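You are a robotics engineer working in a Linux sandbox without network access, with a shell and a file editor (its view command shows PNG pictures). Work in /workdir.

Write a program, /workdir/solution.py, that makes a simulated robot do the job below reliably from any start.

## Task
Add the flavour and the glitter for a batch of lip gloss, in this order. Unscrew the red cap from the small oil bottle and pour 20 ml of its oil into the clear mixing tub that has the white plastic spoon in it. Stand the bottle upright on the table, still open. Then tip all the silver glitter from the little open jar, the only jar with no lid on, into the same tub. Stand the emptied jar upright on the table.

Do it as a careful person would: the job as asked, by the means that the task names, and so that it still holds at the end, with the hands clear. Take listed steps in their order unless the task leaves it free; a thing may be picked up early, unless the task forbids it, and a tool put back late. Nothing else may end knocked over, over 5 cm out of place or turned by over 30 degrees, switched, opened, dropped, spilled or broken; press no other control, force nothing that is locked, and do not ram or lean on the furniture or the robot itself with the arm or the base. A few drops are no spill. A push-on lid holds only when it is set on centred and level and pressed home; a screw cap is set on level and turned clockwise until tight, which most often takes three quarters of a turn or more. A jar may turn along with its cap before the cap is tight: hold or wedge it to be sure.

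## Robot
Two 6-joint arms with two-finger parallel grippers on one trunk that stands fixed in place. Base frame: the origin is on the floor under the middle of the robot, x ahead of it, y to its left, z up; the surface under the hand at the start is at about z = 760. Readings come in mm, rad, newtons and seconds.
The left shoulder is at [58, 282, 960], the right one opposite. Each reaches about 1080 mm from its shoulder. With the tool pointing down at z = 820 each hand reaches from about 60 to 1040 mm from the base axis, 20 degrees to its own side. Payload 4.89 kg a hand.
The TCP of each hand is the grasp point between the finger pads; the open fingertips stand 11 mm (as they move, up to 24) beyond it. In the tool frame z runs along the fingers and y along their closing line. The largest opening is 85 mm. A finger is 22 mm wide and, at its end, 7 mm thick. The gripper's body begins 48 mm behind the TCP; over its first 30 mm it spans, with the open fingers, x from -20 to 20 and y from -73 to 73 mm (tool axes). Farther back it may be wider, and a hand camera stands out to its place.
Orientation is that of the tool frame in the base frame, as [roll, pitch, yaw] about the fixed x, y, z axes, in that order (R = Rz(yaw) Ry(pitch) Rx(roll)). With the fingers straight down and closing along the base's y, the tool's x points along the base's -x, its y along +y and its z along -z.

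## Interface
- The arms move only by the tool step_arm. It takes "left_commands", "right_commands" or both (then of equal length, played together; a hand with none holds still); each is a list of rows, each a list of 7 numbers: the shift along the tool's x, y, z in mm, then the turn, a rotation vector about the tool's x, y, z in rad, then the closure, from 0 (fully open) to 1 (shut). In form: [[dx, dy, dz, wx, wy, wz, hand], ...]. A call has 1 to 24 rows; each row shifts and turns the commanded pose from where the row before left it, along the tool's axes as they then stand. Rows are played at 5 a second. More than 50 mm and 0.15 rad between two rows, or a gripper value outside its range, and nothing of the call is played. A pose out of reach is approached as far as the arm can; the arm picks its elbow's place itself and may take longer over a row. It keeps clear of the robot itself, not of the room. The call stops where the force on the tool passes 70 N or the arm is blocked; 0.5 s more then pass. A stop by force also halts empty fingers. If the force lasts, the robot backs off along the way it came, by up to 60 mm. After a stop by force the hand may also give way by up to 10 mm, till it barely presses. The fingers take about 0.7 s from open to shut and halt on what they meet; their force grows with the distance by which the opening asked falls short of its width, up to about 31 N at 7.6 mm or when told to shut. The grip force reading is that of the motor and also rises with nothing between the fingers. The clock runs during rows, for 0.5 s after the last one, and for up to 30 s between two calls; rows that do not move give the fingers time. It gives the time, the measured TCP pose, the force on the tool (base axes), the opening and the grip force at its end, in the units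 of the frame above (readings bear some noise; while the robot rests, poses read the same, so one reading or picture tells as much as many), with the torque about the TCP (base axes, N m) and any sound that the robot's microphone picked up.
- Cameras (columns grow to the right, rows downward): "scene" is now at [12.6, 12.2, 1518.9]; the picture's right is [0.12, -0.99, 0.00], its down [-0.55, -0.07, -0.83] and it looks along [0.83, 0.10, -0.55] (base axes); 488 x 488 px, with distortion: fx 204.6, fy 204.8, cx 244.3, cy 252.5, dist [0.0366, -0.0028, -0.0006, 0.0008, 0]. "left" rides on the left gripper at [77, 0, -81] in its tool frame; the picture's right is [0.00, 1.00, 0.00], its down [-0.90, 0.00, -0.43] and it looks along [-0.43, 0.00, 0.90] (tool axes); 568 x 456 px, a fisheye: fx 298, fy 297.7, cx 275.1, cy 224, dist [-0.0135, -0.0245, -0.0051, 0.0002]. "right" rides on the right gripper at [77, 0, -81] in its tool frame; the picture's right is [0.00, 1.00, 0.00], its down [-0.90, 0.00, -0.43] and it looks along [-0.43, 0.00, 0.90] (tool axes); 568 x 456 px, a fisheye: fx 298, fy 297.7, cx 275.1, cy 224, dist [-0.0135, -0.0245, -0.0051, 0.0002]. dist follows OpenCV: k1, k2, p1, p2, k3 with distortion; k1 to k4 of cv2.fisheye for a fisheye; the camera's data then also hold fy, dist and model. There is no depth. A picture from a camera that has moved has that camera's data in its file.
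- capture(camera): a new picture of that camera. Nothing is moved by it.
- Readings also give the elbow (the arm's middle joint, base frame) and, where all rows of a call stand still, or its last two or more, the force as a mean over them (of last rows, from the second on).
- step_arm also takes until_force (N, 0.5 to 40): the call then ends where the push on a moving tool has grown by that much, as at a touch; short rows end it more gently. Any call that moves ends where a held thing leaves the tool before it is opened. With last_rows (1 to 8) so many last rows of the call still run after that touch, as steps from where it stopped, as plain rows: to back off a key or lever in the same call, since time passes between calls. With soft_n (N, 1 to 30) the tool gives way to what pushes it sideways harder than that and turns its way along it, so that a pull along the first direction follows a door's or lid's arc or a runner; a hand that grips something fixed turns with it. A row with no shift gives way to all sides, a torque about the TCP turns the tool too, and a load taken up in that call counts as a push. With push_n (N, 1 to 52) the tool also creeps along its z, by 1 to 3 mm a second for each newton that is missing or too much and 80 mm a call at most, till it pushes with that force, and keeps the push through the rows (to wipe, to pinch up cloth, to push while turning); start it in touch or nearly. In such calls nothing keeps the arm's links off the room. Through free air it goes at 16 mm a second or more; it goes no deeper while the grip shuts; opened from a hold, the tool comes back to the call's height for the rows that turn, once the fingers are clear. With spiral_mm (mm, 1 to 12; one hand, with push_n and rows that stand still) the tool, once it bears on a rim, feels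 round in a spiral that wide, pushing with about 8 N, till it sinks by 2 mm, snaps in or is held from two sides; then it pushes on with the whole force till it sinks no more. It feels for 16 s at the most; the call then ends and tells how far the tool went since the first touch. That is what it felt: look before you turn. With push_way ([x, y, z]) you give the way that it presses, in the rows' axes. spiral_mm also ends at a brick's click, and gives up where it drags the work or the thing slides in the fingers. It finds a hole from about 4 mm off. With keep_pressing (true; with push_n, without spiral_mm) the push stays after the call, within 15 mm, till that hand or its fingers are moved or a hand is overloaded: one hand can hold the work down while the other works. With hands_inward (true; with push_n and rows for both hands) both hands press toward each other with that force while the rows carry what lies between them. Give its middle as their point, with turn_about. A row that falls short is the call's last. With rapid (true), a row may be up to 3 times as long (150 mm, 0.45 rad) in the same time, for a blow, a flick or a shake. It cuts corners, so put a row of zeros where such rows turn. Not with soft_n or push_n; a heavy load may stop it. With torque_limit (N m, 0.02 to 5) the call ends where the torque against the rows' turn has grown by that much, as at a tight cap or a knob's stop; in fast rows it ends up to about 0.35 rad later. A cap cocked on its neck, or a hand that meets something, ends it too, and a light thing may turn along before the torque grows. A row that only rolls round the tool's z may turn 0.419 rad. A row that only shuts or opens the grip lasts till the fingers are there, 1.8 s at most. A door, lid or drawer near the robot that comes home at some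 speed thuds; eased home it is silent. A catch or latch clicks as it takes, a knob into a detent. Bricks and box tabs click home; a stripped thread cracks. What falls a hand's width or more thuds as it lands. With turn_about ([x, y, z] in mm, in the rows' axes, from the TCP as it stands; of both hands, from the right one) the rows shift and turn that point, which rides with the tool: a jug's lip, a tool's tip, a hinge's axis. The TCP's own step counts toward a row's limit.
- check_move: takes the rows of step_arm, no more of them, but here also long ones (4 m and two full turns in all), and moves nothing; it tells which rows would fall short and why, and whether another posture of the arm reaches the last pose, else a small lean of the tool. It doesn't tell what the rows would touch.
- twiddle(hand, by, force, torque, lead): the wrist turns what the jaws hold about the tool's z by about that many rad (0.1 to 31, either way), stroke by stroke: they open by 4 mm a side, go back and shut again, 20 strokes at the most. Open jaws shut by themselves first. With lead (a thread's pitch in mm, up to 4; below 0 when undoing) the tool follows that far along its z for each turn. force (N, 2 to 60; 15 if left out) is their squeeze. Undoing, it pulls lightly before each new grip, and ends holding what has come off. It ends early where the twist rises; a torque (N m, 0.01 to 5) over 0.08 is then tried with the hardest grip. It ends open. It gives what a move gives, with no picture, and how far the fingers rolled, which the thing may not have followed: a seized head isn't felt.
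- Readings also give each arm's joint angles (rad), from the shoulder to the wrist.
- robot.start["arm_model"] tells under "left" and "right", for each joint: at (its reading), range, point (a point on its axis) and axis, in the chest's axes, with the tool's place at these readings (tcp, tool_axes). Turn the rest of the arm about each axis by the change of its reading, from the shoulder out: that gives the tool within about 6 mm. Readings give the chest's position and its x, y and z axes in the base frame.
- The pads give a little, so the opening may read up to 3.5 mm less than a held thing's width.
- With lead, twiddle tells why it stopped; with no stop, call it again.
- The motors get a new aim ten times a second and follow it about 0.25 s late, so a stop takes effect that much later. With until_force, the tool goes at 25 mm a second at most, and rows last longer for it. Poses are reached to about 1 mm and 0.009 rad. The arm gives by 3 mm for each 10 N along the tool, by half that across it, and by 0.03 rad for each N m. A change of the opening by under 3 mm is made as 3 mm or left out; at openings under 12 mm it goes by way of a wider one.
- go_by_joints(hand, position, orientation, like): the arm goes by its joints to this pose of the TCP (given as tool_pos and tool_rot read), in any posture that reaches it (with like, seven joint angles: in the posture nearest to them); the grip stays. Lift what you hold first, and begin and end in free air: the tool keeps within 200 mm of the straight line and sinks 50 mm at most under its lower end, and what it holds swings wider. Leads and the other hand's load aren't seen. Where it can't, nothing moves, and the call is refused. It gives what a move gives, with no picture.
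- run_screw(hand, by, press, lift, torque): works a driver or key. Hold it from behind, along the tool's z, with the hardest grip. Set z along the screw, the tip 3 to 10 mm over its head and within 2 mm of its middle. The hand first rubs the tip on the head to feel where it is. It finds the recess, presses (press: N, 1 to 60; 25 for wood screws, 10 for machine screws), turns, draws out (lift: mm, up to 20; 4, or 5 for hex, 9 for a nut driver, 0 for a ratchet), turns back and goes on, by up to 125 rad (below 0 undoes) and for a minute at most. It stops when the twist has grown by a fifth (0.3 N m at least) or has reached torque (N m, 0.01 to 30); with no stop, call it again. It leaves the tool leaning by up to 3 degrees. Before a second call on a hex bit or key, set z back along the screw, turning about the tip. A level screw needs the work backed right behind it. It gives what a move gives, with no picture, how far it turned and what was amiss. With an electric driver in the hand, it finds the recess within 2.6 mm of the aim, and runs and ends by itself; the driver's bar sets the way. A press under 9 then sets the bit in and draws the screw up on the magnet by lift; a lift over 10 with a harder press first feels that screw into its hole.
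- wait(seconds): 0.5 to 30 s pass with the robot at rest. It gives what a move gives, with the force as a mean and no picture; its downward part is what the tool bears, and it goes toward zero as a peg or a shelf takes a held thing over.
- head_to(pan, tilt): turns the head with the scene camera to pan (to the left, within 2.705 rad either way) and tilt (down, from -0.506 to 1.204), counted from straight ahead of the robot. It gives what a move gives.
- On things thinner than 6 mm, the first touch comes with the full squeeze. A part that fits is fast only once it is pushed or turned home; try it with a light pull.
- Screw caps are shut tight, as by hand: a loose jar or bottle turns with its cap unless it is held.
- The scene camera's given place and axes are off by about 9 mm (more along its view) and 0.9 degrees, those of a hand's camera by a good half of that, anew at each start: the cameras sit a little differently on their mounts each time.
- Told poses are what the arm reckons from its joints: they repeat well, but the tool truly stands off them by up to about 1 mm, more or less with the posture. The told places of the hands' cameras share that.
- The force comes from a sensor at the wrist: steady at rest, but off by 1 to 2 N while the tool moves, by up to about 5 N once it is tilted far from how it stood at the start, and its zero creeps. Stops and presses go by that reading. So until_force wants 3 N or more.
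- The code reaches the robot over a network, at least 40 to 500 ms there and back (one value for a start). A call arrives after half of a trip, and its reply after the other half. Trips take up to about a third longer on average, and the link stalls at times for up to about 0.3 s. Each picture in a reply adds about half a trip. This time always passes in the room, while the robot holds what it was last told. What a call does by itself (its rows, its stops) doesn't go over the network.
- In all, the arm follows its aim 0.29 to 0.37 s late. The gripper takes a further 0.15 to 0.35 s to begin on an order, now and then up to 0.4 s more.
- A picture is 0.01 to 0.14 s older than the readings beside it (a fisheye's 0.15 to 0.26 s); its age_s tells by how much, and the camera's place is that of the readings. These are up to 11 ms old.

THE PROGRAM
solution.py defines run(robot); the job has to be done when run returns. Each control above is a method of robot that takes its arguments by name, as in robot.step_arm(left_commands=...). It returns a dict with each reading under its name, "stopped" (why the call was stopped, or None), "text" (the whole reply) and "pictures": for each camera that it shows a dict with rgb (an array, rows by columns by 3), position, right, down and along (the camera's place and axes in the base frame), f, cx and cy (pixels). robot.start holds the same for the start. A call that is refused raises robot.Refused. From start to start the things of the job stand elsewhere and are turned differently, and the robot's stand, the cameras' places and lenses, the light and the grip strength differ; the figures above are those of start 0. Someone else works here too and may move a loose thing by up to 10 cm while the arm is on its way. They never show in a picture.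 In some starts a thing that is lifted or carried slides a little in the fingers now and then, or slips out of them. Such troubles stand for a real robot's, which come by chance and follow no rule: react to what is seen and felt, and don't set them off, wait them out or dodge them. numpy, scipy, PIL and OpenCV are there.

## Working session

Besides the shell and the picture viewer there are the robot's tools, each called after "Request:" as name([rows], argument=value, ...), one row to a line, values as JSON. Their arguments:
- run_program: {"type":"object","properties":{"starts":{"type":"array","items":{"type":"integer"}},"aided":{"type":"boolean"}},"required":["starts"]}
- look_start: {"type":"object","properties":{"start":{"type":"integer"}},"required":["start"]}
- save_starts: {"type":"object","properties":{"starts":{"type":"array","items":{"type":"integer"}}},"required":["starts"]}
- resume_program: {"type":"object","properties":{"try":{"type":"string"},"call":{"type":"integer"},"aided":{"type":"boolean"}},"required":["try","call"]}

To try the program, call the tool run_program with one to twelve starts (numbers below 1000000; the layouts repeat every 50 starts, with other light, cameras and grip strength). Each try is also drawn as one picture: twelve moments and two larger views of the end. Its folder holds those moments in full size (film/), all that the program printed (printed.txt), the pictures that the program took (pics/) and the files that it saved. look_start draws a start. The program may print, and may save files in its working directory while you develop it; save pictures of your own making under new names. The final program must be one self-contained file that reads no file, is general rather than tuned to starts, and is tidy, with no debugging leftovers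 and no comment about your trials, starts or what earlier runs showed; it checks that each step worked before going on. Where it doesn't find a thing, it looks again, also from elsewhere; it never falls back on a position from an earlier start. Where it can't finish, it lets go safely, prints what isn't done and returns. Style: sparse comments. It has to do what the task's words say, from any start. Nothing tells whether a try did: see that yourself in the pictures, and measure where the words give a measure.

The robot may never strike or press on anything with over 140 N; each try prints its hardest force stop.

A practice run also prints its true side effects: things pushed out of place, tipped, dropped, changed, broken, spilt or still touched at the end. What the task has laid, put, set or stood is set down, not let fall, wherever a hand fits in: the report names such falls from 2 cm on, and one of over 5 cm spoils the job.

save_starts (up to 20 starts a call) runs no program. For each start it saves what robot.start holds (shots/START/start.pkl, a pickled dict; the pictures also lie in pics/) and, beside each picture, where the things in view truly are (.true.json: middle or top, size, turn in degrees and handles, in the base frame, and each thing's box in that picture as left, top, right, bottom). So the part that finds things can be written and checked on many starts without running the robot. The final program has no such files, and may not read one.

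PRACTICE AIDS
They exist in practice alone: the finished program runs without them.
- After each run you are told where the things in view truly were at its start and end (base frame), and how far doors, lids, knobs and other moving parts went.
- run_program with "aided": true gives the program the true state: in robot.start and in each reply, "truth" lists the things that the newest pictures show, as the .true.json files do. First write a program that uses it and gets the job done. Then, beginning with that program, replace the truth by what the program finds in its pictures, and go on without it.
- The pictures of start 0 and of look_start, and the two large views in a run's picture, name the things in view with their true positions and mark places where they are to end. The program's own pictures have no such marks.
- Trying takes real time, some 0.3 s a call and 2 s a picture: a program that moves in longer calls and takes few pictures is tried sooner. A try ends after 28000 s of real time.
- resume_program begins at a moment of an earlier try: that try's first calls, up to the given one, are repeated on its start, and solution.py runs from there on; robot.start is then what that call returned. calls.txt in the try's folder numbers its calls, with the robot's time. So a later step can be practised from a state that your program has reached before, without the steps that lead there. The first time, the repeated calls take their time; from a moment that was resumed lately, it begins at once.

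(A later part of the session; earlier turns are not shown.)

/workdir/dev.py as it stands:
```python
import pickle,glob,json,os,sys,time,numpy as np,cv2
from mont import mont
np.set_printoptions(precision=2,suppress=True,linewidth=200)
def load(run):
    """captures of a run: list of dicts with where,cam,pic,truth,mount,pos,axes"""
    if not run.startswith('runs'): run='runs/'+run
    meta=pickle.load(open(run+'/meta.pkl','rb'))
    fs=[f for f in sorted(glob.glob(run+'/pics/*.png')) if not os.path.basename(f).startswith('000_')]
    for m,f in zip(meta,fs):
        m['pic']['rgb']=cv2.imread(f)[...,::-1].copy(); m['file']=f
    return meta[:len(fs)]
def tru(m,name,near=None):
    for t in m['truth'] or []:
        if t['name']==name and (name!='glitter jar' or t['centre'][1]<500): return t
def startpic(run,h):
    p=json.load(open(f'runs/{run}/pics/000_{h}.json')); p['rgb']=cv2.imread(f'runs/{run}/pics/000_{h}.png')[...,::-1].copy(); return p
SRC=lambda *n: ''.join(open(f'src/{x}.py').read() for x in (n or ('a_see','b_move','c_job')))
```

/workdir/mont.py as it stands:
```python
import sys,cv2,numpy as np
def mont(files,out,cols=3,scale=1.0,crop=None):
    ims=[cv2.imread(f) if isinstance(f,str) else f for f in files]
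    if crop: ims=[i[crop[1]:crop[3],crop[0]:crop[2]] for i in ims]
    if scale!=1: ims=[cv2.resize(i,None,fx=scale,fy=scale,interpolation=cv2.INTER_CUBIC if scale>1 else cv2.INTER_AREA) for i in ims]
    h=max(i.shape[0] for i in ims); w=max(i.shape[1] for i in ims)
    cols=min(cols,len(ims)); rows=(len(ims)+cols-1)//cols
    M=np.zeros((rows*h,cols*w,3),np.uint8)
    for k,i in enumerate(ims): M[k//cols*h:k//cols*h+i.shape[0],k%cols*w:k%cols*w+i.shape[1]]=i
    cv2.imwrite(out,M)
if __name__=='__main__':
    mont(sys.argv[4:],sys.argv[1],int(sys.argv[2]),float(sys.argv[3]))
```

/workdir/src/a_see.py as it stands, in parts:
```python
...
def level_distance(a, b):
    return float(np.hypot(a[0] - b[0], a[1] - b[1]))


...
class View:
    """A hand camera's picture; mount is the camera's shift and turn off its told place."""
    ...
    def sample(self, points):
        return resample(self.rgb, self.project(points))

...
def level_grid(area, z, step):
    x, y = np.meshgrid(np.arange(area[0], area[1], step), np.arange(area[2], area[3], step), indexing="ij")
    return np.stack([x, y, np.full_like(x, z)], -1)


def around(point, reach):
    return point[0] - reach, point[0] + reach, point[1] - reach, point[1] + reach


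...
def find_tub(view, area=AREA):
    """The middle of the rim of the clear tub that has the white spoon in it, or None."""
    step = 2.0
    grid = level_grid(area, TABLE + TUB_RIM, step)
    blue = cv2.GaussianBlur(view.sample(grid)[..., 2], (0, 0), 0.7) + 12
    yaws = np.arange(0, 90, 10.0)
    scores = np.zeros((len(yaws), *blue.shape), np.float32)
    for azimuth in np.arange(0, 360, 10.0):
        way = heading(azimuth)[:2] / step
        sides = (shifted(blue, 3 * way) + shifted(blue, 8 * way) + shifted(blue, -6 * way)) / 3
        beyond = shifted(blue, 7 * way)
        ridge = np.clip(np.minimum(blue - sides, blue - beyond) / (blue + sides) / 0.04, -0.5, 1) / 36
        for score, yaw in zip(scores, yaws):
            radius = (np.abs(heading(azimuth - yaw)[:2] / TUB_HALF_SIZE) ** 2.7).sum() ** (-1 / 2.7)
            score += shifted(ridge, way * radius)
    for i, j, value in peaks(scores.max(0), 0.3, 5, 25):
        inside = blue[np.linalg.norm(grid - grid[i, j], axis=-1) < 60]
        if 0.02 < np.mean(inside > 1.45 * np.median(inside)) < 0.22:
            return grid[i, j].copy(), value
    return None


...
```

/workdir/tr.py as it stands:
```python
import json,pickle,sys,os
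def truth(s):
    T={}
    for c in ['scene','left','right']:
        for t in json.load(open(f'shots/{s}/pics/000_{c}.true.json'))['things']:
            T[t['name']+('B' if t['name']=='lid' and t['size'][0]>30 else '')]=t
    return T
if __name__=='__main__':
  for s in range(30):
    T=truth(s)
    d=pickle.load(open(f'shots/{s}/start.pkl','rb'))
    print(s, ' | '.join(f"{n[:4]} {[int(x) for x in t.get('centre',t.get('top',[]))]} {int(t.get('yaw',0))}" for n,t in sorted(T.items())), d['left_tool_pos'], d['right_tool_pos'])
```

Request:
run_program(starts=[0,3,4,5,7,8,9,10,11,12,13,17], aided=true)

```text
start 0: the program ran to its end; ended at 223 s after 141 calls; force stops 0; side effects: none; picture: runs/014_start0/film.png
truly, at the start (base frame, mm): cherry oil bottle middle [692.0, 234.0, 806.0], turned 11.0 degrees; mixing tub middle [910.0, 50.0, 799.0], turned -76.0 degrees; work table top [925.0, 0.0, 760.0], turned -90.0 degrees; glitter jar middle [663.0, -7.0, 776.0], turned -74.0 degrees; lid middle [692.0, 234.0, 849.0], turned 11.0 degrees
truly, at the end (base frame, mm): cherry oil bottle middle [649.0, 277.0, 806.0], turned -6.0 degrees; mixing tub middle [910.0, 50.0, 799.0], turned -76.0 degrees; work table top [925.0, 0.0, 760.0], turned -90.0 degrees; glitter jar middle [606.0, 13.0, 776.0], turned -70.0 degrees; lid middle [650.0, -300.0, 764.0], turned -90.0 degrees; kitchen scale tare button middle [824.0, 405.0, 779.0], slid to -0.0 (shut 0.0, open 2.0); pigment pouch middle [858.0, -488.0, 763.0], turned -93.0 degrees; pigment pouch middle [861.0, -381.0, 763.0], turned -86.0 degrees; lid middle [585.0, -118.0, 767.0], turned 25.0 degrees; kitchen scale middle [910.0, 460.0, 769.0], turned -90.0 degrees; purple pouch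 zip middle [900.0, -490.0, 763.0], turned to -0.0 degrees (shut 0.0, open 70.0)
truly, parts that move: kitchen scale tare button slides from 0 (shut) to 2 (open) mm: -0 at the start, -0 to -0 on the way, -0 at the end; blue pouch zip turns from 0 (shut) to 70 (open) degrees: -0 at the start, -0 to -0 on the way, -0 at the end; purple pouch zip turns from 0 (shut) to 70 (open) degrees: -0 at the start, -0 to -0 on the way, -0 at the end; red pouch zip turns from 0 (shut) to 70 (open) degrees: -0 at the start, -0 to -0 on the way, -0 at the end; oil pump slides from 0 (shut) to 13 (open) mm: -0 at the start, -0 to -0 on the way, -0 at the end
Oil poured: 18 g by the scale, about 20 ml.
Done.
t 223.1 weights 51 33 tilt 92.61290322580646

start 3: the program ran to its end; ended at 254 s after 140 calls; force stops 0; side effects: none; picture: runs/014_start3/film.png
truly, at the start (base frame, mm): cherry oil bottle middle [767.0, 382.0, 806.0], turned 177.0 degrees; mixing tub middle [910.0, 50.0, 799.0], turned -76.0 degrees; work table top [925.0, 0.0, 760.0], turned -90.0 degrees; glitter jar middle [667.0, -9.0, 776.0], turned 123.0 degrees; lid middle [650.0, -300.0, 764.0], turned -90.0 degrees; lid middle [767.0, 382.0, 849.0], turned 177.0 degrees
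truly, at the end (base frame, mm): cherry oil bottle middle [651.0, 278.0, 806.0], turned 174.0 degrees; mixing tub middle [910.0, 50.0, 799.0], turned -76.0 degrees; work table top [925.0, 0.0, 760.0], turned -90.0 degrees; glitter jar middle [692.0, -64.0, 776.0], turned 114.0 degrees; lid middle [650.0, -300.0, 764.0], turned -90.0 degrees; kitchen scale tare button middle [824.0, 405.0, 779.0], slid to -0.0 (shut 0.0, open 2.0); pigment pouch middle [858.0, -488.0, 763.0], turned -93.0 degrees; pigment pouch middle [861.0, -381.0, 763.0], turned -86.0 degrees; lid middle [562.0, 86.0, 767.0], turned -176.0 degrees; kitchen scale middle [910.0, 460.0, 769.0], turned -90.0 degrees; purple pouch zip middle [900.0, -490.0, 763.0], turned to -0.0 degrees (shut 0.0, open 70.0); red pouch zip middle [902.0, -378.0, 763.0], turned to -0.0 degrees (shut 0.0, open 70.0)
truly, parts that move: kitchen scale tare button slides from 0 (shut) to 2 (open) mm: -0 at the start, -0 to -0 on the way, -0 at the end; blue pouch zip turns from 0 (shut) to 70 (open) degrees: -0 at the start, -0 to -0 on the way, -0 at the end; purple pouch zip turns from 0 (shut) to 70 (open) degrees: -0 at the start, -0 to -0 on the way, -0 at the end; red pouch zip turns from 0 (shut) to 70 (open) degrees: -0 at the start, -0 to -0 on the way, -0 at the end; oil pump slides from 0 (shut) to 13 (open) mm: -0 at the start, -0 to -0 on the way, -0 at the end
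Oil poured: 19 g by the scale, about 21 ml.
Done.
t 253.8 weights 51 32 tilt 92.61290322580646

start 4: the program ran to its end; ended at 232 s after 140 calls; force stops 0; side effects: none; picture: runs/014_start4/film.png
truly, at the start (base frame, mm): cherry oil bottle middle [647.0, 87.0, 806.0], turned -174.0 degrees; mixing tub middle [910.0, 0.0, 799.0], turned -76.0 degrees; work table top [925.0, -50.0, 760.0], turned -90.0 degrees; glitter jar middle [752.0, 16.0, 776.0], turned -23.0 degrees; lid middle [647.0, 87.0, 849.0], turned -174.0 degrees; kitchen scale tare button middle [824.0, 355.0, 779.0], slid to -0.0 (shut 0.0, open 2.0); lid middle [650.0, -350.0, 764.0], turned -90.0 degrees
truly, at the end (base frame, mm): cherry oil bottle middle [654.0, 277.0, 806.0], turned -168.0 degrees; mixing tub middle [910.0, 0.0, 799.0], turned -76.0 degrees; work table top [925.0, -50.0, 760.0], turned -90.0 degrees; glitter jar middle [703.0, -59.0, 776.0], turned -24.0 degrees; lid middle [650.0, -350.0, 764.0], turned -90.0 degrees; kitchen scale tare button middle [824.0, 355.0, 779.0], slid to -0.0 (shut 0.0, open 2.0); pigment pouch middle [861.0, -431.0, 763.0], turned -86.0 degrees; pigment pouch middle [858.0, -538.0, 763.0], turned -93.0 degrees; glitter jar middle [830.0, 650.0, 776.0], turned -87.0 degrees; kitchen scale middle [910.0, 410.0, 769.0], turned -90.0 degrees; red pouch zip middle [903.0, -428.0, 763.0], turned to -0.0 degrees (shut 0.0, open 70.0)
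truly, parts that move: kitchen scale tare button slides from 0 (shut) to 2 (open) mm: -0 at the start, -0 to -0 on the way, -0 at the end; blue pouch zip turns from 0 (shut) to 70 (open) degrees: -0 at the start, -0 to -0 on the way, -0 at the end; red pouch zip turns from 0 (shut) to 70 (open) degrees: -0 at the start, -0 to -0 on the way, -0 at the end; purple pouch zip turns from 0 (shut) to 70 (open) degrees: -0 at the start, -0 to -0 on the way, -0 at the end; oil pump slides from 0 (shut) to 13 (open) mm: -0 at the start, -0 to -0 on the way, -0 at the end
Oil poured: 19 g by the scale, about 21 ml.
Done.
t 232.2 weights 50 31 tilt 93.3

start 5: the program ran to its end; ended at 29 s after 16 calls; force stops 0; side effects: none; picture: runs/014_start5/film.png
truly, at the start (base frame, mm): cherry oil bottle middle [514.0, 336.0, 806.0], turned 21.0 degrees; mixing tub middle [860.0, 0.0, 799.0], turned -76.0 degrees; work table top [875.0, -50.0, 760.0], turned -90.0 degrees; glitter jar middle [517.0, -116.0, 776.0], turned -144.0 degrees; lid middle [514.0, 336.0, 849.0], turned 21.0 degrees; kitchen scale tare button middle [774.0, 355.0, 779.0], slid to -0.0 (shut 0.0, open 2.0); kitchen scale middle [860.0, 410.0, 769.0], turned -90.0 degrees; lid middle [600.0, -350.0, 764.0], turned -90.0 degrees
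truly, at the end (base frame, mm): cherry oil bottle middle [514.0, 336.0, 806.0], turned 21.0 degrees; mixing tub middle [860.0, 0.0, 799.0], turned -76.0 degrees; work table top [875.0, -50.0, 760.0], turned -90.0 degrees; glitter jar middle [517.0, -116.0, 776.0], turned -144.0 degrees; lid middle [514.0, 336.0, 849.0], turned 21.0 degrees; lid middle [600.0, -350.0, 764.0], turned -90.0 degrees; kitchen scale tare button middle [774.0, 355.0, 779.0], slid to -0.0 (shut 0.0, open 2.0); pigment pouch middle [811.0, -431.0, 763.0], turned -86.0 degrees; pigment pouch middle [808.0, -538.0, 763.0], turned -93.0 degrees; lid middle [780.0, 650.0, 791.0], turned -87.0 degrees; kitchen scale middle [860.0, 410.0, 769.0], turned -90.0 degrees; red pouch zip middle [853.0, -428.0, 763.0], turned to -0.0 degrees (shut 0.0, open 70.0); glitter jar middle [780.0, 650.0, 776.0], turned -87.0 degrees; purple pouch zip middle [850.0, -540.0, 763.0], turned to -0.0 degrees (shut 0.0, open 70.0)
truly, parts that move: kitchen scale tare button slides from 0 (shut) to 2 (open) mm: -0 at the start, -0 to -0 on the way, -0 at the end; blue pouch zip turns from 0 (shut) to 70 (open) degrees: -0 at the start, -0 to -0 on the way, -0 at the end; red pouch zip turns from 0 (shut) to 70 (open) degrees: -0 at the start, -0 to -0 on the way, -0 at the end; purple pouch zip turns from 0 (shut) to 70 (open) degrees: -0 at the start, -0 to -0 on the way, -0 at the end
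Stopped: the left arm can't take up its working posture. Not done: find the things, unscrew the cap, pour 20 ml of oil, stand the bottle on the table, tip in the glitter, stand the jar on the table.
t 28.7 weights None None tilt None

start 7: the program ran to its end; ended at 157 s after 89 calls; force stops 0; side effects: none; picture: runs/014_start7/film.png
truly, at the start (base frame, mm): cherry oil bottle middle [698.0, 225.0, 806.0], turned -10.0 degrees; mixing tub middle [960.0, 50.0, 799.0], turned -76.0 degrees; work table top [975.0, 0.0, 760.0], turned -90.0 degrees; glitter jar middle [713.0, -207.0, 776.0], turned -77.0 degrees; lid middle [698.0, 225.0, 849.0], turned -10.0 degrees; kitchen scale tare button middle [874.0, 405.0, 779.0], slid to -0.0 (shut 0.0, open 2.0); lid middle [700.0, -300.0, 764.0], turned -90.0 degrees
truly, at the end (base frame, mm): cherry oil bottle middle [759.0, 518.0, 806.0], turned 3.0 degrees; mixing tub middle [960.0, 50.0, 799.0], turned -76.0 degrees; work table top [975.0, 0.0, 760.0], turned -90.0 degrees; glitter jar middle [713.0, -207.0, 776.0], turned -77.0 degrees; lid middle [700.0, -300.0, 764.0], turned -90.0 degrees; kitchen scale tare button middle [874.0, 405.0, 779.0], slid to -0.0 (shut 0.0, open 2.0); pigment pouch middle [908.0, -488.0, 763.0], turned -93.0 degrees
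truly, parts that move: kitchen scale tare button slides from 0 (shut) to 2 (open) mm: -0 at the start, -0 to -0 on the way, -0 at the end; blue pouch zip turns from 0 (shut) to 70 (open) degrees: -0 at the start, -0 to -0 on the way, -0 at the end; red pouch zip turns from 0 (shut) to 70 (open) degrees: -0 at the start, -0 to -0 on the way, -0 at the end; purple pouch zip turns from 0 (shut) to 70 (open) degrees: -0 at the start, -0 to -0 on the way, -0 at the end; oil pump slides from 0 (shut) to 13 (open) mm: -0 at the start, -0 to -0 on the way, -0 at the end
Stopped: the tub is out of reach. Not done: pour 20 ml of oil, stand the bottle on the table, tip in the glitter, stand the jar on the table.
t 156.7 weights 51 51 tilt None

start 8: the program ran to its end; ended at 260 s after 140 calls; force stops 0; side effects: none; picture: runs/014_start8/film.png
truly, at the start (base frame, mm): cherry oil bottle middle [770.0, 231.0, 806.0], turned -132.0 degrees; mixing tub middle [960.0, 0.0, 799.0], turned -76.0 degrees; work table top [975.0, -50.0, 760.0], turned -90.0 degrees; glitter jar middle [604.0, 13.0, 776.0], turned 78.0 degrees; lid middle [770.0, 231.0, 849.0], turned -132.0 degrees; lid middle [700.0, -350.0, 764.0], turned -90.0 degrees
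truly, at the end (base frame, mm): cherry oil bottle middle [651.0, 278.0, 806.0], turned -149.0 degrees; mixing tub middle [960.0, 0.0, 799.0], turned -76.0 degrees; work table top [975.0, -50.0, 760.0], turned -90.0 degrees; glitter jar middle [609.0, 68.0, 776.0], turned 80.0 degrees; lid middle [700.0, -350.0, 764.0], turned -90.0 degrees; kitchen scale tare button middle [874.0, 355.0, 779.0], slid to -0.0 (shut 0.0, open 2.0); pigment pouch middle [911.0, -431.0, 763.0], turned -86.0 degrees
truly, parts that move: kitchen scale tare button slides from 0 (shut) to 2 (open) mm: -0 at the start, -0 to -0 on the way, -0 at the end; blue pouch zip turns from 0 (shut) to 70 (open) degrees: -0 at the start, -0 to -0 on the way, -0 at the end; red pouch zip turns from 0 (shut) to 70 (open) degrees: -0 at the start, -0 to -0 on the way, -0 at the end; purple pouch zip turns from 0 (shut) to 70 (open) degrees: -0 at the start, -0 to -0 on the way, -0 at the end; oil pump slides from 0 (shut) to 13 (open) mm: -0 at the start, -0 to -0 on the way, -0 at the end
Oil poured: 19 g by the scale, about 21 ml.
Done.
t 259.7 weights 50 31 tilt 93.3

start 9: the program ran to its end; ended at 230 s after 140 calls; force stops 0; side effects: none; picture: runs/014_start9/film.png
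truly, at the start (base frame, mm): cherry oil bottle middle [530.0, -65.0, 806.0], turned -82.0 degrees; mixing tub middle [860.0, 0.0, 799.0], turned -76.0 degrees; work table top [875.0, -50.0, 760.0], turned -90.0 degrees; glitter jar middle [602.0, -241.0, 776.0], turned -119.0 degrees; lid middle [530.0, -65.0, 849.0], turned -82.0 degrees; lid middle [600.0, -350.0, 764.0], turned -90.0 degrees; kitchen scale tare button middle [774.0, 355.0, 779.0], slid to -0.0 (shut 0.0, open 2.0)
truly, at the end (base frame, mm): cherry oil bottle middle [652.0, 278.0, 806.0], turned -60.0 degrees; mixing tub middle [860.0, 0.0, 799.0], turned -76.0 degrees; work table top [875.0, -50.0, 760.0], turned -90.0 degrees; glitter jar middle [585.0, -189.0, 776.0], turned -114.0 degrees; lid middle [600.0, -350.0, 764.0], turned -90.0 degrees; kitchen scale tare button middle [774.0, 355.0, 779.0], slid to -0.0 (shut 0.0, open 2.0); pigment pouch middle [811.0, -431.0, 763.0], turned -86.0 degrees; pigment pouch middle [808.0, -538.0, 763.0], turned -93.0 degrees; lid middle [780.0, 650.0, 791.0], turned -87.0 degrees; red pouch zip middle [852.0, -428.0, 763.0], turned to -0.0 degrees (shut 0.0, open 70.0); kitchen scale middle [860.0, 410.0, 769.0], turned -90.0 degrees; purple pouch zip middle [850.0, -540.0, 763.0], turned to -0.0 degrees (shut 0.0, open 70.0)
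truly, parts that move: kitchen scale tare button slides from 0 (shut) to 2 (open) mm: -0 at the start, -0 to -0 on the way, -0 at the end; blue pouch zip turns from 0 (shut) to 70 (open) degrees: -0 at the start, -0 to -0 on the way, -0 at the end; red pouch zip turns from 0 (shut) to 70 (open) degrees: -0 at the start, -0 to -0 on the way, -0 at the end; purple pouch zip turns from 0 (shut) to 70 (open) degrees: -0 at the start, -0 to -0 on the way, -0 at the end; oil pump slides from 0 (shut) to 13 (open) mm: -0 at the start, -0 to -0 on the way, -0 at the end
Oil poured: 18 g by the scale, about 20 ml.
Done.
t 229.6 weights 50 32 tilt 93.3

start 10: the program ran to its end; ended at 278 s after 140 calls; force stops 0; side effects: none; picture: runs/014_start10/film.png
truly, at the start (base frame, mm): cherry oil bottle middle [691.0, 181.0, 806.0], turned 105.0 degrees; mixing tub middle [910.0, -50.0, 799.0], turned -76.0 degrees; work table top [925.0, -100.0, 760.0], turned -90.0 degrees; glitter jar middle [661.0, -164.0, 776.0], turned 129.0 degrees; lid middle [691.0, 181.0, 849.0], turned 105.0 degrees; kitchen scale tare button middle [824.0, 305.0, 779.0], slid to -0.0 (shut 0.0, open 2.0)
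truly, at the end (base frame, mm): cherry oil bottle middle [651.0, 278.0, 806.0], turned 121.0 degrees; mixing tub middle [910.0, -50.0, 799.0], turned -76.0 degrees; work table top [925.0, -100.0, 760.0], turned -90.0 degrees; glitter jar middle [638.0, -118.0, 776.0], turned 133.0 degrees; lid middle [650.0, -400.0, 764.0], turned -90.0 degrees; kitchen scale tare button middle [824.0, 305.0, 779.0], slid to -0.0 (shut 0.0, open 2.0); lid middle [830.0, 600.0, 791.0], turned -87.0 degrees; pigment pouch middle [861.0, -481.0, 763.0], turned -86.0 degrees; glitter jar middle [830.0, 600.0, 776.0], turned -87.0 degrees; pigment pouch middle [858.0, -588.0, 763.0], turned -93.0 degrees; lid middle [940.0, 560.0, 849.0], turned -81.0 degrees; red pouch zip middle [902.0, -478.0, 763.0], turned to -0.0 degrees (shut 0.0, open 70.0)
truly, parts that move: kitchen scale tare button slides from 0 (shut) to 2 (open) mm: -0 at the start, -0 to -0 on the way, -0 at the end; blue pouch zip turns from 0 (shut) to 70 (open) degrees: -0 at the start, -0 to -0 on the way, -0 at the end; red pouch zip turns from 0 (shut) to 70 (open) degrees: -0 at the start, -0 to -0 on the way, -0 at the end; purple pouch zip turns from 0 (shut) to 70 (open) degrees: -0 at the start, -0 to -0 on the way, -0 at the end; oil pump slides from 0 (shut) to 13 (open) mm: -0 at the start, -0 to -0 on the way, -0 at the end
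Oil poured: 19 g by the scale, about 21 ml.
Done.
t 277.8 weights 52 33 tilt 91.96774193548387

start 11: the program ran to its end; ended at 258 s after 140 calls; force stops 0; side effects: none; picture: runs/014_start11/film.png
truly, at the start (base frame, mm): cherry oil bottle middle [695.0, 348.0, 806.0], turned -141.0 degrees; mixing tub middle [910.0, 0.0, 799.0], turned -76.0 degrees; work table top [925.0, -50.0, 760.0], turned -90.0 degrees; glitter jar middle [737.0, 88.0, 776.0], turned 134.0 degrees; lid middle [695.0, 348.0, 849.0], turned -141.0 degrees
truly, at the end (base frame, mm): cherry oil bottle middle [651.0, 278.0, 806.0], turned -154.0 degrees; mixing tub middle [910.0, 0.0, 799.0], turned -76.0 degrees; work table top [925.0, -50.0, 760.0], turned -90.0 degrees; glitter jar middle [747.0, 146.0, 776.0], turned 121.0 degrees; lid middle [650.0, -350.0, 764.0], turned -90.0 degrees; kitchen scale tare button middle [824.0, 355.0, 779.0], slid to -0.0 (shut 0.0, open 2.0); pigment pouch middle [861.0, -431.0, 763.0], turned -86.0 degrees; pigment pouch middle [858.0, -538.0, 763.0], turned -93.0 degrees; kitchen scale middle [910.0, 410.0, 769.0], turned -90.0 degrees; red pouch zip middle [903.0, -428.0, 763.0], turned to -0.0 degrees (shut 0.0, open 70.0)
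truly, parts that move: kitchen scale tare button slides from 0 (shut) to 2 (open) mm: -0 at the start, -0 to -0 on the way, -0 at the end; blue pouch zip turns from 0 (shut) to 70 (open) degrees: -0 at the start, -0 to -0 on the way, -0 at the end; red pouch zip turns from 0 (shut) to 70 (open) degrees: -0 at the start, -0 to -0 on the way, -0 at the end; purple pouch zip turns from 0 (shut) to 70 (open) degrees: -0 at the start, -0 to -0 on the way, -0 at the end; oil pump slides from 0 (shut) to 13 (open) mm: -0 at the start, -0 to -0 on the way, -0 at the end
Oil poured: 20 g by the scale, about 22 ml.
Done.
t 257.9 weights 50 30 tilt 93.3

start 12: the program ran to its end; ended at 223 s after 140 calls; force stops 0; side effects: none; picture: runs/014_start12/film.png
truly, at the start (base frame, mm): cherry oil bottle middle [620.0, 178.0, 806.0], turned 115.0 degrees; mixing tub middle [860.0, 0.0, 799.0], turned -76.0 degrees; work table top [875.0, -50.0, 760.0], turned -90.0 degrees; glitter jar middle [677.0, -193.0, 776.0], turned -126.0 degrees; lid middle [620.0, 178.0, 849.0], turned 115.0 degrees; kitchen scale tare button middle [774.0, 355.0, 779.0], slid to -0.0 (shut 0.0, open 2.0)
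truly, at the end (base frame, mm): cherry oil bottle middle [651.0, 279.0, 806.0], turned 117.0 degrees; mixing tub middle [860.0, 0.0, 799.0], turned -76.0 degrees; work table top [875.0, -50.0, 760.0], turned -90.0 degrees; glitter jar middle [627.0, -219.0, 776.0], turned -127.0 degrees; lid middle [600.0, -350.0, 764.0], turned -90.0 degrees; kitchen scale tare button middle [774.0, 355.0, 779.0], slid to -0.0 (shut 0.0, open 2.0); pigment pouch middle [811.0, -431.0, 763.0], turned -86.0 degrees; pigment pouch middle [808.0, -538.0, 763.0], turned -93.0 degrees; lid middle [780.0, 650.0, 791.0], turned -87.0 degrees; kitchen scale middle [860.0, 410.0, 769.0], turned -90.0 degrees; red pouch zip middle [852.0, -428.0, 763.0], turned to -0.0 degrees (shut 0.0, open 70.0); purple pouch zip middle [850.0, -540.0, 763.0], turned to -0.0 degrees (shut 0.0, open 70.0); lid middle [890.0, 610.0, 849.0], turned -81.0 degrees
truly, parts that move: kitchen scale tare button slides from 0 (shut) to 2 (open) mm: -0 at the start, -0 to -0 on the way, -0 at the end; blue pouch zip turns from 0 (shut) to 70 (open) degrees: -0 at the start, -0 to -0 on the way, -0 at the end; red pouch zip turns from 0 (shut) to 70 (open) degrees: -0 at the start, -0 to -0 on the way, -0 at the end; purple pouch zip turns from 0 (shut) to 70 (open) degrees: -0 at the start, -0 to -0 on the way, -0 at the end; filler lever turns from 0 (shut) to 50 (open) degrees: -0 at the start, -0 to -0 on the way, -0 at the end; oil pump slides from 0 (shut) to 13 (open) mm: -0 at the start, -0 to -0 on the way, -0 at the end
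Oil poured: 18 g by the scale, about 20 ml.
Done.
t 223.3 weights 49 31 tilt 94.05

start 13: the program ran to its end; ended at 243 s after 139 calls; force stops 0; side effects: none; picture: runs/014_start13/film.png
truly, at the start (base frame, mm): cherry oil bottle middle [588.0, 161.0, 806.0], turned 128.0 degrees; mixing tub middle [910.0, 0.0, 799.0], turned -76.0 degrees; work table top [925.0, -50.0, 760.0], turned -90.0 degrees; glitter jar middle [715.0, -239.0, 776.0], turned -55.0 degrees; lid middle [588.0, 161.0, 849.0], turned 128.0 degrees; lid middle [650.0, -350.0, 764.0], turned -90.0 degrees; pigment pouch middle [861.0, -431.0, 763.0], turned -86.0 degrees
truly, at the end (base frame, mm): cherry oil bottle middle [651.0, 279.0, 806.0], turned 151.0 degrees; mixing tub middle [910.0, 0.0, 799.0], turned -76.0 degrees; work table top [925.0, -50.0, 760.0], turned -90.0 degrees; glitter jar middle [727.0, -191.0, 776.0], turned -52.0 degrees; lid middle [650.0, -350.0, 764.0], turned -90.0 degrees; kitchen scale tare button middle [824.0, 355.0, 779.0], slid to -0.0 (shut 0.0, open 2.0); pigment pouch middle [861.0, -431.0, 763.0], turned -86.0 degrees; pigment pouch middle [858.0, -538.0, 763.0], turned -93.0 degrees; glitter jar middle [830.0, 650.0, 776.0], turned -87.0 degrees; red pouch zip middle [902.0, -428.0, 763.0], turned to -0.0 degrees (shut 0.0, open 70.0); kitchen scale middle [910.0, 410.0, 769.0], turned -90.0 degrees
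truly, parts that move: kitchen scale tare button slides from 0 (shut) to 2 (open) mm: -0 at the start, -0 to -0 on the way, -0 at the end; blue pouch zip turns from 0 (shut) to 70 (open) degrees: -0 at the start, -0 to -0 on the way, -0 at the end; red pouch zip turns from 0 (shut) to 70 (open) degrees: -0 at the start, -0 to -0 on the way, -0 at the end; purple pouch zip turns from 0 (shut) to 70 (open) degrees: -0 at the start, -0 to -0 on the way, -0 at the end; oil pump slides from 0 (shut) to 13 (open) mm: -0 at the start, -0 to -0 on the way, -0 at the end
Oil poured: 20 g by the scale, about 22 ml.
Done.
t 242.5 weights 50 30 tilt 93.3

start 17: the program ran to its end; ended at 236 s after 139 calls; force stops 0; side effects: none; picture: runs/014_start17/film.png
truly, at the start (base frame, mm): cherry oil bottle middle [648.0, 45.0, 806.0], turned -161.0 degrees; mixing tub middle [910.0, 0.0, 799.0], turned -76.0 degrees; work table top [925.0, -50.0, 760.0], turned -90.0 degrees; glitter jar middle [717.0, -108.0, 776.0], turned 29.0 degrees; lid middle [648.0, 45.0, 849.0], turned -161.0 degrees; lid middle [650.0, -350.0, 764.0], turned -90.0 degrees; kitchen scale tare button middle [824.0, 355.0, 779.0], slid to -0.0 (shut 0.0, open 2.0)
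truly, at the end (base frame, mm): cherry oil bottle middle [653.0, 277.0, 806.0], turned -153.0 degrees; mixing tub middle [910.0, 0.0, 799.0], turned -76.0 degrees; work table top [925.0, -50.0, 760.0], turned -90.0 degrees; glitter jar middle [705.0, -165.0, 776.0], turned 26.0 degrees; lid middle [650.0, -350.0, 764.0], turned -90.0 degrees; kitchen scale tare button middle [824.0, 355.0, 779.0], slid to -0.0 (shut 0.0, open 2.0); pigment pouch middle [861.0, -431.0, 763.0], turned -86.0 degrees; pigment pouch middle [858.0, -538.0, 763.0], turned -93.0 degrees; red pouch zip middle [902.0, -428.0, 763.0], turned to -0.0 degrees (shut 0.0, open 70.0); kitchen scale middle [910.0, 410.0, 769.0], turned -90.0 degrees
truly, parts that move: kitchen scale tare button slides from 0 (shut) to 2 (open) mm: -0 at the start, -0 to -0 on the way, -0 at the end; blue pouch zip turns from 0 (shut) to 70 (open) degrees: -0 at the start, -0 to -0 on the way, -0 at the end; red pouch zip turns from 0 (shut) to 70 (open) degrees: -0 at the start, -0 to -0 on the way, -0 at the end; purple pouch zip turns from 0 (shut) to 70 (open) degrees: -0 at the start, -0 to -0 on the way, -0 at the end; oil pump slides from 0 (shut) to 13 (open) mm: -0 at the start, -0 to -0 on the way, -0 at the end
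Oil poured: 19 g by the scale, about 21 ml.
Done.
t 236.2 weights 50 31 tilt 93.3
```

```bash
cd /workdir; cut -c1-220 runs/014_start5/log.txt | tail -12; echo; cut -c1-220 runs/014_start7/log.txt | grep -n -A16 "watch_tub" | head -40; cat t10.py; python3 - <<'E'
from tr import *
import numpy as np
for s in range(30):
    T=truth(s); print(s,[T[n]['centre'][:2] for n in ('cherry oil bottle','mixing tub')], end=' | ')
    if s%3==2: print()
d=pickle.load(open('shots/7/start.pkl','rb')); print(d['arm_model']['left'])
E
```

```text
  PIC 4 left survey>calibrate>sight_cap {'cher': ([514.0, 336.0, 806.0], 0), 'mixi': ([860.0, 0.0, 799.0], 0), 'glit': ([517.0, -116.0, 776.0], 0)}
     = find_cap (array([506.108, 334.756, 859.626]), 1.0)
20.0 l survey>calibrate>sight_cap>roll n4 [460.6, 342.2, 977.8] w85.3 F[0.2, 0.3, -0.1] 
  PIC 5 left survey>calibrate>sight_cap {'cher': ([514.0, 336.0, 806.0], 0), 'mixi': ([860.0, 0.0, 799.0], 0), 'glit': ([517.0, -116.0, 776.0], 0)}
     = find_cap (array([508.502, 342.613, 862.418]), 1.0)
22.0 l survey>calibrate>sight_cap>move n2 [496.7, 342.5, 899.1] w85.3 F[0.2, 0.7, 0.0] 
  PIC 6 left survey>calibrate>sight_cap {'cher': ([514.0, 336.0, 806.0], 0), 'mixi': ([860.0, 0.0, 799.0], 0), 'glit': ([780.0, 650.0, 776.0], 0)}
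     = find_cap (array([507.92 , 342.636, 862.739]), 1.0)
     = solve_mount (array([ 2.52 ,  2.36 , 10.382, -0.001, -0.001, -0.001]), array([513.621, 335.669, 856.173]), 0.8376605009168986)
24.3 l survey>move n3 [495.9, 342.2, 1029.2] w85.3 F[-0.1, 0.4, 0.0] 
25.5 r let_go>park>travel n1 [560.3, -429.9, 1050.4] w85.3 F[0.2, 0.9, -0.3] 
28.7 l let_go>park>travel n11 [560.8, 431.1, 1050.0] w85.3 F[0.1, 0.4, 0.3] 

112:139.3 r pour_oil>come_over_tub>watch_tub>look_at>travel n4 [763.4, -463.2, 991.4] w85.3 F[-2.1, -1.8, 1.2] 
113:  PIC 20 right pour_oil>come_over_tub>watch_tub>look_at {'cher': ([964.0, 461.0, 824.0], 0), 'mixi': ([960.0, 50.0, 799.0], 0), 'glit': ([880.0, 700.0, 776.0], 0)}
114-     = find_tub (array([ 932., -410.,  831.]), 0.41307199001312256)
115-143.0 r let_go>park>travel n6 [560.2, -430.7, 1049.7] w85.3 F[-1.1, -1.3, 1.8] 
116-146.0 l let_go>stand>travel n10 [757.8, 518.2, 839.7] w35.3 F[1.0, 0.5, -0.5] 
117-  PIC 21 left let_go>stand>check_hold {'cher': ([759.0, 518.0, 840.0], 1), 'mixi': ([960.0, 50.0, 799.0], 0), 'glit': ([885.0, 840.0, 776.0], 0)}
118-     = fit_collar (array([757.543, 517.96 , 872.37 ]), array([-0.01 ,  0.001,  1.   ]))
119-147.9 l let_go>stand>move n2 [757.9, 518.4, 817.1] w35.3 F[0.7, -0.1, -0.7] 
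120-150.3 l let_go>stand>touch_down>move n10 [757.9, 518.4, 805.7] w35.3 F[0.2, 0.4, 0.5] stopped in row 7 (left hand): the force on the tool changed by as much as was asked; the commanded pose now li
121-152.4 l let_go>grip n1 [757.9, 518.3, 805.6] w85.3 F[0.1, 0.3, -0.4] 
122-154.1 l let_go>move n3 [682.6, 507.9, 829.5] w85.3 F[0.6, -0.2, -0.8] 
123-156.7 l let_go>park>travel n8 [560.8, 429.3, 1051.2] w85.3 F[0.7, 0.9, -0.7] 
from dev import *
exec(SRC())
class R: start=pickle.load(open('shots/0/start.pkl','rb'))
job=Job(R)
for th,hand,tilts in ((job.bottle,job.left,np.r_[10,25,40,50,57,64,71,78,85,90,95,102]),(job.jar,job.right,np.r_[20,35,50,62,70,84,95,104,113,122,131,141])):
    F=frame(0,th.pitch); th.axis_in_hand=UP@F; th.foot_in_hand=(-th.grip_height*UP+(6*heading(0) if th is job.jar else 0))@F; hand.held=th
    for T in ([910,0],[860,-50],[860,50],[960,-50],[960,0],[960,50],[990,-60]):
        job.tub=np.array([*T,831.]); t0=time.time()
        try: P=job.plan_pour(hand,tilts)
        except Trouble as e: print(T,e); continue
        m=th.foot_in_hand+th.height*th.axis_in_hand
        print(th.name,T,'az',round(azimuth_of(P[0][1][:,2])-hand.arm.azimuth_to(job.tub)),'short',round(level_distance(P[0][0]+P[0][1]@m,job.tub)),'tcp z',[int(p[2]) for p,_ in P],'mouth',[int((p+a@m)[2]) for p,a in P][-5:],hand.arm.solve(P[-1],np.r_[SIDE_POSTURE[:5],1.5 if th is job.bottle else -2.5]),round(time.time()-t0,2))
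    q=SIDE_POSTURE
    for p in P[::3]+P[-1:]: q=hand.arm.solve(p,q); print(q)
0 [[692.0, 234.0], [910.0, 50.0]] | 1 [[753.0, -6.0], [910.0, 50.0]] | 2 [[640.0, 288.0], [860.0, 50.0]] | 
3 [[767.0, 382.0], [910.0, 50.0]] | 4 [[647.0, 87.0], [910.0, 0.0]] | 5 [[514.0, 336.0], [860.0, 0.0]] | 
6 [[801.0, -38.0], [960.0, 0.0]] | 7 [[698.0, 225.0], [960.0, 50.0]] | 8 [[770.0, 231.0], [960.0, 0.0]] | 
9 [[530.0, -65.0], [860.0, 0.0]] | 10 [[691.0, 181.0], [910.0, -50.0]] | 11 [[695.0, 348.0], [910.0, 0.0]] | 
12 [[620.0, 178.0], [860.0, 0.0]] | 13 [[588.0, 161.0], [910.0, 0.0]] | 14 [[648.0, -18.0], [860.0, 0.0]] | 
15 [[902.0, 286.0], [960.0, 0.0]] | 16 [[707.0, 275.0], [960.0, -50.0]] | 17 [[648.0, 45.0], [910.0, 0.0]] | 
18 [[825.0, 327.0], [910.0, 50.0]] | 19 [[597.0, -127.0], [910.0, -50.0]] | 20 [[728.0, 376.0], [910.0, 0.0]] | 
21 [[724.0, -50.0], [960.0, 0.0]] | 22 [[603.0, -56.0], [860.0, -50.0]] | 23 [[626.0, 363.0], [960.0, 0.0]] | 
24 [[672.0, -82.0], [910.0, 0.0]] | 25 [[673.0, -27.0], [960.0, 0.0]] | 26 [[727.0, 300.0], [910.0, 0.0]] | 
27 [[694.0, 336.0], [960.0, -50.0]] | 28 [[786.0, 75.0], [960.0, -50.0]] | 29 [[706.0, 93.0], [860.0, 50.0]] | 
{'at': [-0.12915, 0.17191, 0.0, 1.45299, 1.62368, 1.5701, -0.12898], 'range': [[-2.96706, 2.96706], [-1.65806, 1.95477], [0.0, 0.0], [0.03491, 2.86234], [-1.15192, 4.76475], [-2.96706, 2.96706], [-3.05433, 3.05433]], 'point': [[60.0, 420.0, 0.0], [77.8, 283.1, 0.0], [77.8, 283.1, 0.0], [133.0, 422.4, 418.7], [521.2, 472.8, 397.5], [537.5, 346.9, 397.5], [636.6, 359.7, 297.4]], 'axis': [[0.0, 0.0, -1.0], [-0.1288, 0.9917, 0.0], [0.0, 0.0, 0.0], [-0.1288, 0.9917, 0.0], [0.1288, -0.9917, 0.0], [0.9917, 0.1288, -0.0012], [0.0011, 0.0008, 1.0]], 'slides': [False, False, False, False, False, False, False], 'tcp': [636.4, 359.6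, 155.4], 'tool_axes': [[-1.0, -0.0001, 0.0011], [-0.0001, 1.0, -0.0008], [-0.0011, -0.0008, -1.0]]}
```

```bash
cd /workdir && grep -h "find_tub" runs/01[34]_*/log.txt | sed 's/.*\]), //' | tr -d ')' | cut -c1-4 | tr '\n' ' '; echo; head -12 runs/014_start7/log.txt | cut -c1-200; python3 - <<'E'
from dev import *
ms=load('014_start7'); mont([ms[1]['file'],ms[19]['file'],'runs/014_start7/pics/000_right.png'],'/tmp/m.png',3,1.0)
E
```

```text
0.65 0.67 0.70 0.68 0.66 0.67 0.76 0.68 0.67 0.57 0.58 0.75 0.75 0.67 0.68 0.72 0.65 0.61 0.65 0.73 0.67 0.62 0.63 0.53 0.67 0.73 0.62 0.59 0.56 0.76 0.60 0.66 0.61 0.65 0.69 0.75 0.58 0.71 0.65 0.70 0.74 0.67 0.71 0.51 0.68 0.72 0.65 0.63 0.55 0.65 0.73 0.63 0.65 0.63 0.64 0.41 0.63 0.63 0.66 0.62 0.57 0.54 0.75 0.73 0.66 0.57 
1.7 l survey>search>look_at>travel n4 [699.8, 387.6, 1020.2] w85.3 F[-0.4, 0.5, -1.5] 
  PIC 1 left survey>search>look_at {'cher': ([698.0, 225.0, 806.0], 0), 'mixi': ([960.0, 50.0, 799.0], 0), 'glit': ([880.0, 700.0, 776.0], 0)}
     = find_display (array([866. , 456.5, 778. ]), 0.0)
4.8 r survey>search>look_at>travel n6 [765.3, -67.2, 1069.8] w85.3 F[-0.8, -1.2, 1.1] 
  PIC 2 right survey>search>look_at {'cher': ([698.0, 225.0, 806.0], 0), 'mixi': ([960.0, 50.0, 799.0], 0), 'glit': ([880.0, 700.0, 776.0], 0)}
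     = find_tub (array([ 910., -340.,  831.]), 0.6418296098709106)
     = find_jar (array([ 704. , -224.5,  760. ]), 0.9959667325019836)
     = find_jar (array([ 704. , -212.5,  760. ]), 0.9986456632614136)
     = find_jar (array([885.5, -86.5, 760. ]), 0.8452944755554199)
     = find_jar (array([867.5, 668. , 760. ]), 0.8419683575630188)
     = find_cap (array([691.38 , 217.924, 856.833]), 1.0)
     = find_cap (array([692.002, 228.672, 846.347]), 0.984375)
```

View /tmp/m.png

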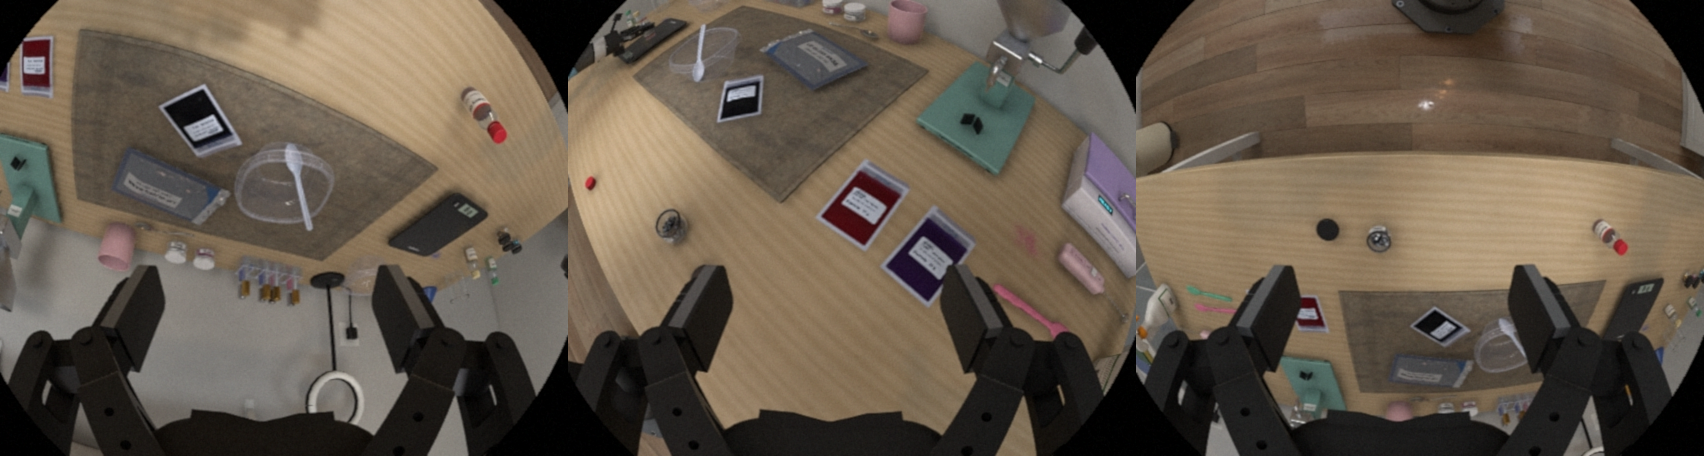

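```bash
cd /workdir && cat > t17.py <<'E'
from dev import *
from multiprocessing import Pool
src=SRC('a_see')
src=src.replace("""        if 0.02 < np.mean(inside > 1.45 * np.median(inside)) < 0.22:
            return grid[i, j].copy(), value
""","""        CAND.append((grid[i,j].copy(),value,np.mean(inside > 1.45 * np.median(inside))))
""")
CAND=[]; exec(src)
def one(a):
    run,k=a; m=load(run)[k]; CAND.clear(); v=View(m['pic'],m['mount']); find_tub(v)
    t=[tru(x,'mixing tub') for x in load(run) if tru(x,'mixing tub')][0]['centre']
    return [(run,k,m['where'][-14:],c[0],c[1],c[2],level_distance(c[0],t),v.sample(level_grid(around(c[0],100),831,1.0))) for c in CAND]
jobs=[]
for run in sorted(glob.glob('runs/01[34]_*')):
    meta=pickle.load(open(run+'/meta.pkl','rb'))
    jobs+=[(run,k) for k,m in enumerate(meta) if m['where'].endswith('look_at') and 'weigh' not in m['where'] or m['where'].endswith('come_over_tub')]
R=sum(Pool(os.cpu_count()).map(one,jobs),[])
pickle.dump(R,open('/tmp/tubc.pkl','wb'))
T=[r for r in R if r[6]<25]; F=[r for r in R if r[6]>=25]
print(len(jobs),len(T),len(F)); print('true',np.percentile([r[4] for r in T],[0,5,50,100]),np.percentile([r[5] for r in T],[0,5,50,100]),np.percentile([r[6] for r in T],[50,90,100]))
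F=[r for r in F if 0.02<r[5]<0.22]; F.sort(key=lambda r:-r[4]); print(len(F))
for r in F[:20]: print(r[:7])
mont([r[7].clip(0,255).astype(np.uint8)[::-1,::-1,::-1].copy() for r in F[:16]+T[:16]],'/tmp/m.png',8)
E
nproc; time python3 t17.py
```

```text
2
81 80 325
true [0.45 0.51 0.65 0.77] [0.03 0.05 0.11 0.13] [ 6.32 12.23 24.  ]
65
('runs/014_start7', 1, 'search>look_at', array([ 910., -340.,  831.]), 0.6418296098709106, np.float64(0.07618369526521894), 393.19206502675)
('runs/014_start17', 34, '>come_over_tub', array([ 952., -126.,  831.]), 0.547929048538208, np.float64(0.055535777856888575), 132.81566172707193)
('runs/013_start16', 34, '>come_over_tub', array([ 998., -180.,  831.]), 0.5340415835380554, np.float64(0.04521181915272339), 135.4400236266961)
('runs/014_start4', 34, '>come_over_tub', array([ 954., -134.,  831.]), 0.5141602158546448, np.float64(0.06016375934496262), 141.03900169811186)
('runs/014_start10', 34, '>come_over_tub', array([ 952., -182.,  831.]), 0.5127499103546143, np.float64(0.05909576361694553), 138.52075656738234)
('runs/014_start5', 0, 'search>look_at', array([1072.,  362.,  831.]), 0.5051114559173584, np.float64(0.08152367390530438), 419.5092370854306)
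('runs/013_start6', 23, 'ch_tub>look_at', array([1066., -168.,  831.]), 0.4944992661476135, np.float64(0.03132787468850125), 198.6454127333425)
('runs/014_start8', 34, '>come_over_tub', array([1008., -132.,  831.]), 0.4934636652469635, np.float64(0.039515841936632254), 140.4563989286355)
('runs/014_start3', 21, '>come_over_tub', array([ 830., -162.,  831.]), 0.48458346724510193, np.float64(0.0793876824492702), 226.59214461229675)
('runs/014_start8', 1, 'search>look_at', array([ 914., -344.,  831.]), 0.48235049843788147, np.float64(0.04805980776076896), 347.06195412346773)
('runs/014_start12', 19, 'ch_tub>look_at', array([ 786., -186.,  831.]), 0.48090919852256775, np.float64(0.1324314702741189), 200.17991907281808)
('runs/014_start3', 21, '>come_over_tub', array([ 968., -280.,  831.]), 0.47961392998695374, np.float64(0.2029191883232467), 335.0582038989644)
('runs/013_start6', 25, '>come_over_tub', array([1064., -168.,  831.]), 0.4782654345035553, np.float64(0.03880384478462086), 197.5854245636555)
('runs/014_start12', 21, '>come_over_tub', array([ 786., -186.,  831.]), 0.46820583939552307, np.float64(0.1260234959060164), 200.17991907281808)
('runs/014_start3', 1, 'search>look_at', array([ 888., -332.,  831.]), 0.4668245315551758, np.float64(0.0352438590245639), 382.632983418837)
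('runs/014_start10', 19, 'ch_tub>look_at', array([ 810., -266.,  831.]), 0.4617495536804199, np.float64(0.09220363118547525), 238.02520874898943)
('runs/014_start3', 19, 'ch_tub>look_at', array([ 974., -280.,  831.]), 0.4611549377441406, np.float64(0.20790316838732645), 336.1487765856065)
('runs/013_start6', 25, '>come_over_tub', array([ 876., -210.,  831.]), 0.4589962363243103, np.float64(0.06123175507297971), 226.17692189964916)
('runs/014_start3', 33, 'ch_tub>look_at', array([1026.,  432.,  831.]), 0.4460778832435608, np.float64(0.036667853328586686), 399.2242477605788)
('runs/013_start6', 1, 'search>look_at', array([ 912., -344.,  831.]), 0.4439920485019684, np.float64(0.05660377358490566), 347.3326935374786)
real	2m15.471s
user	4m3.396s
sys	0m9.804s
```

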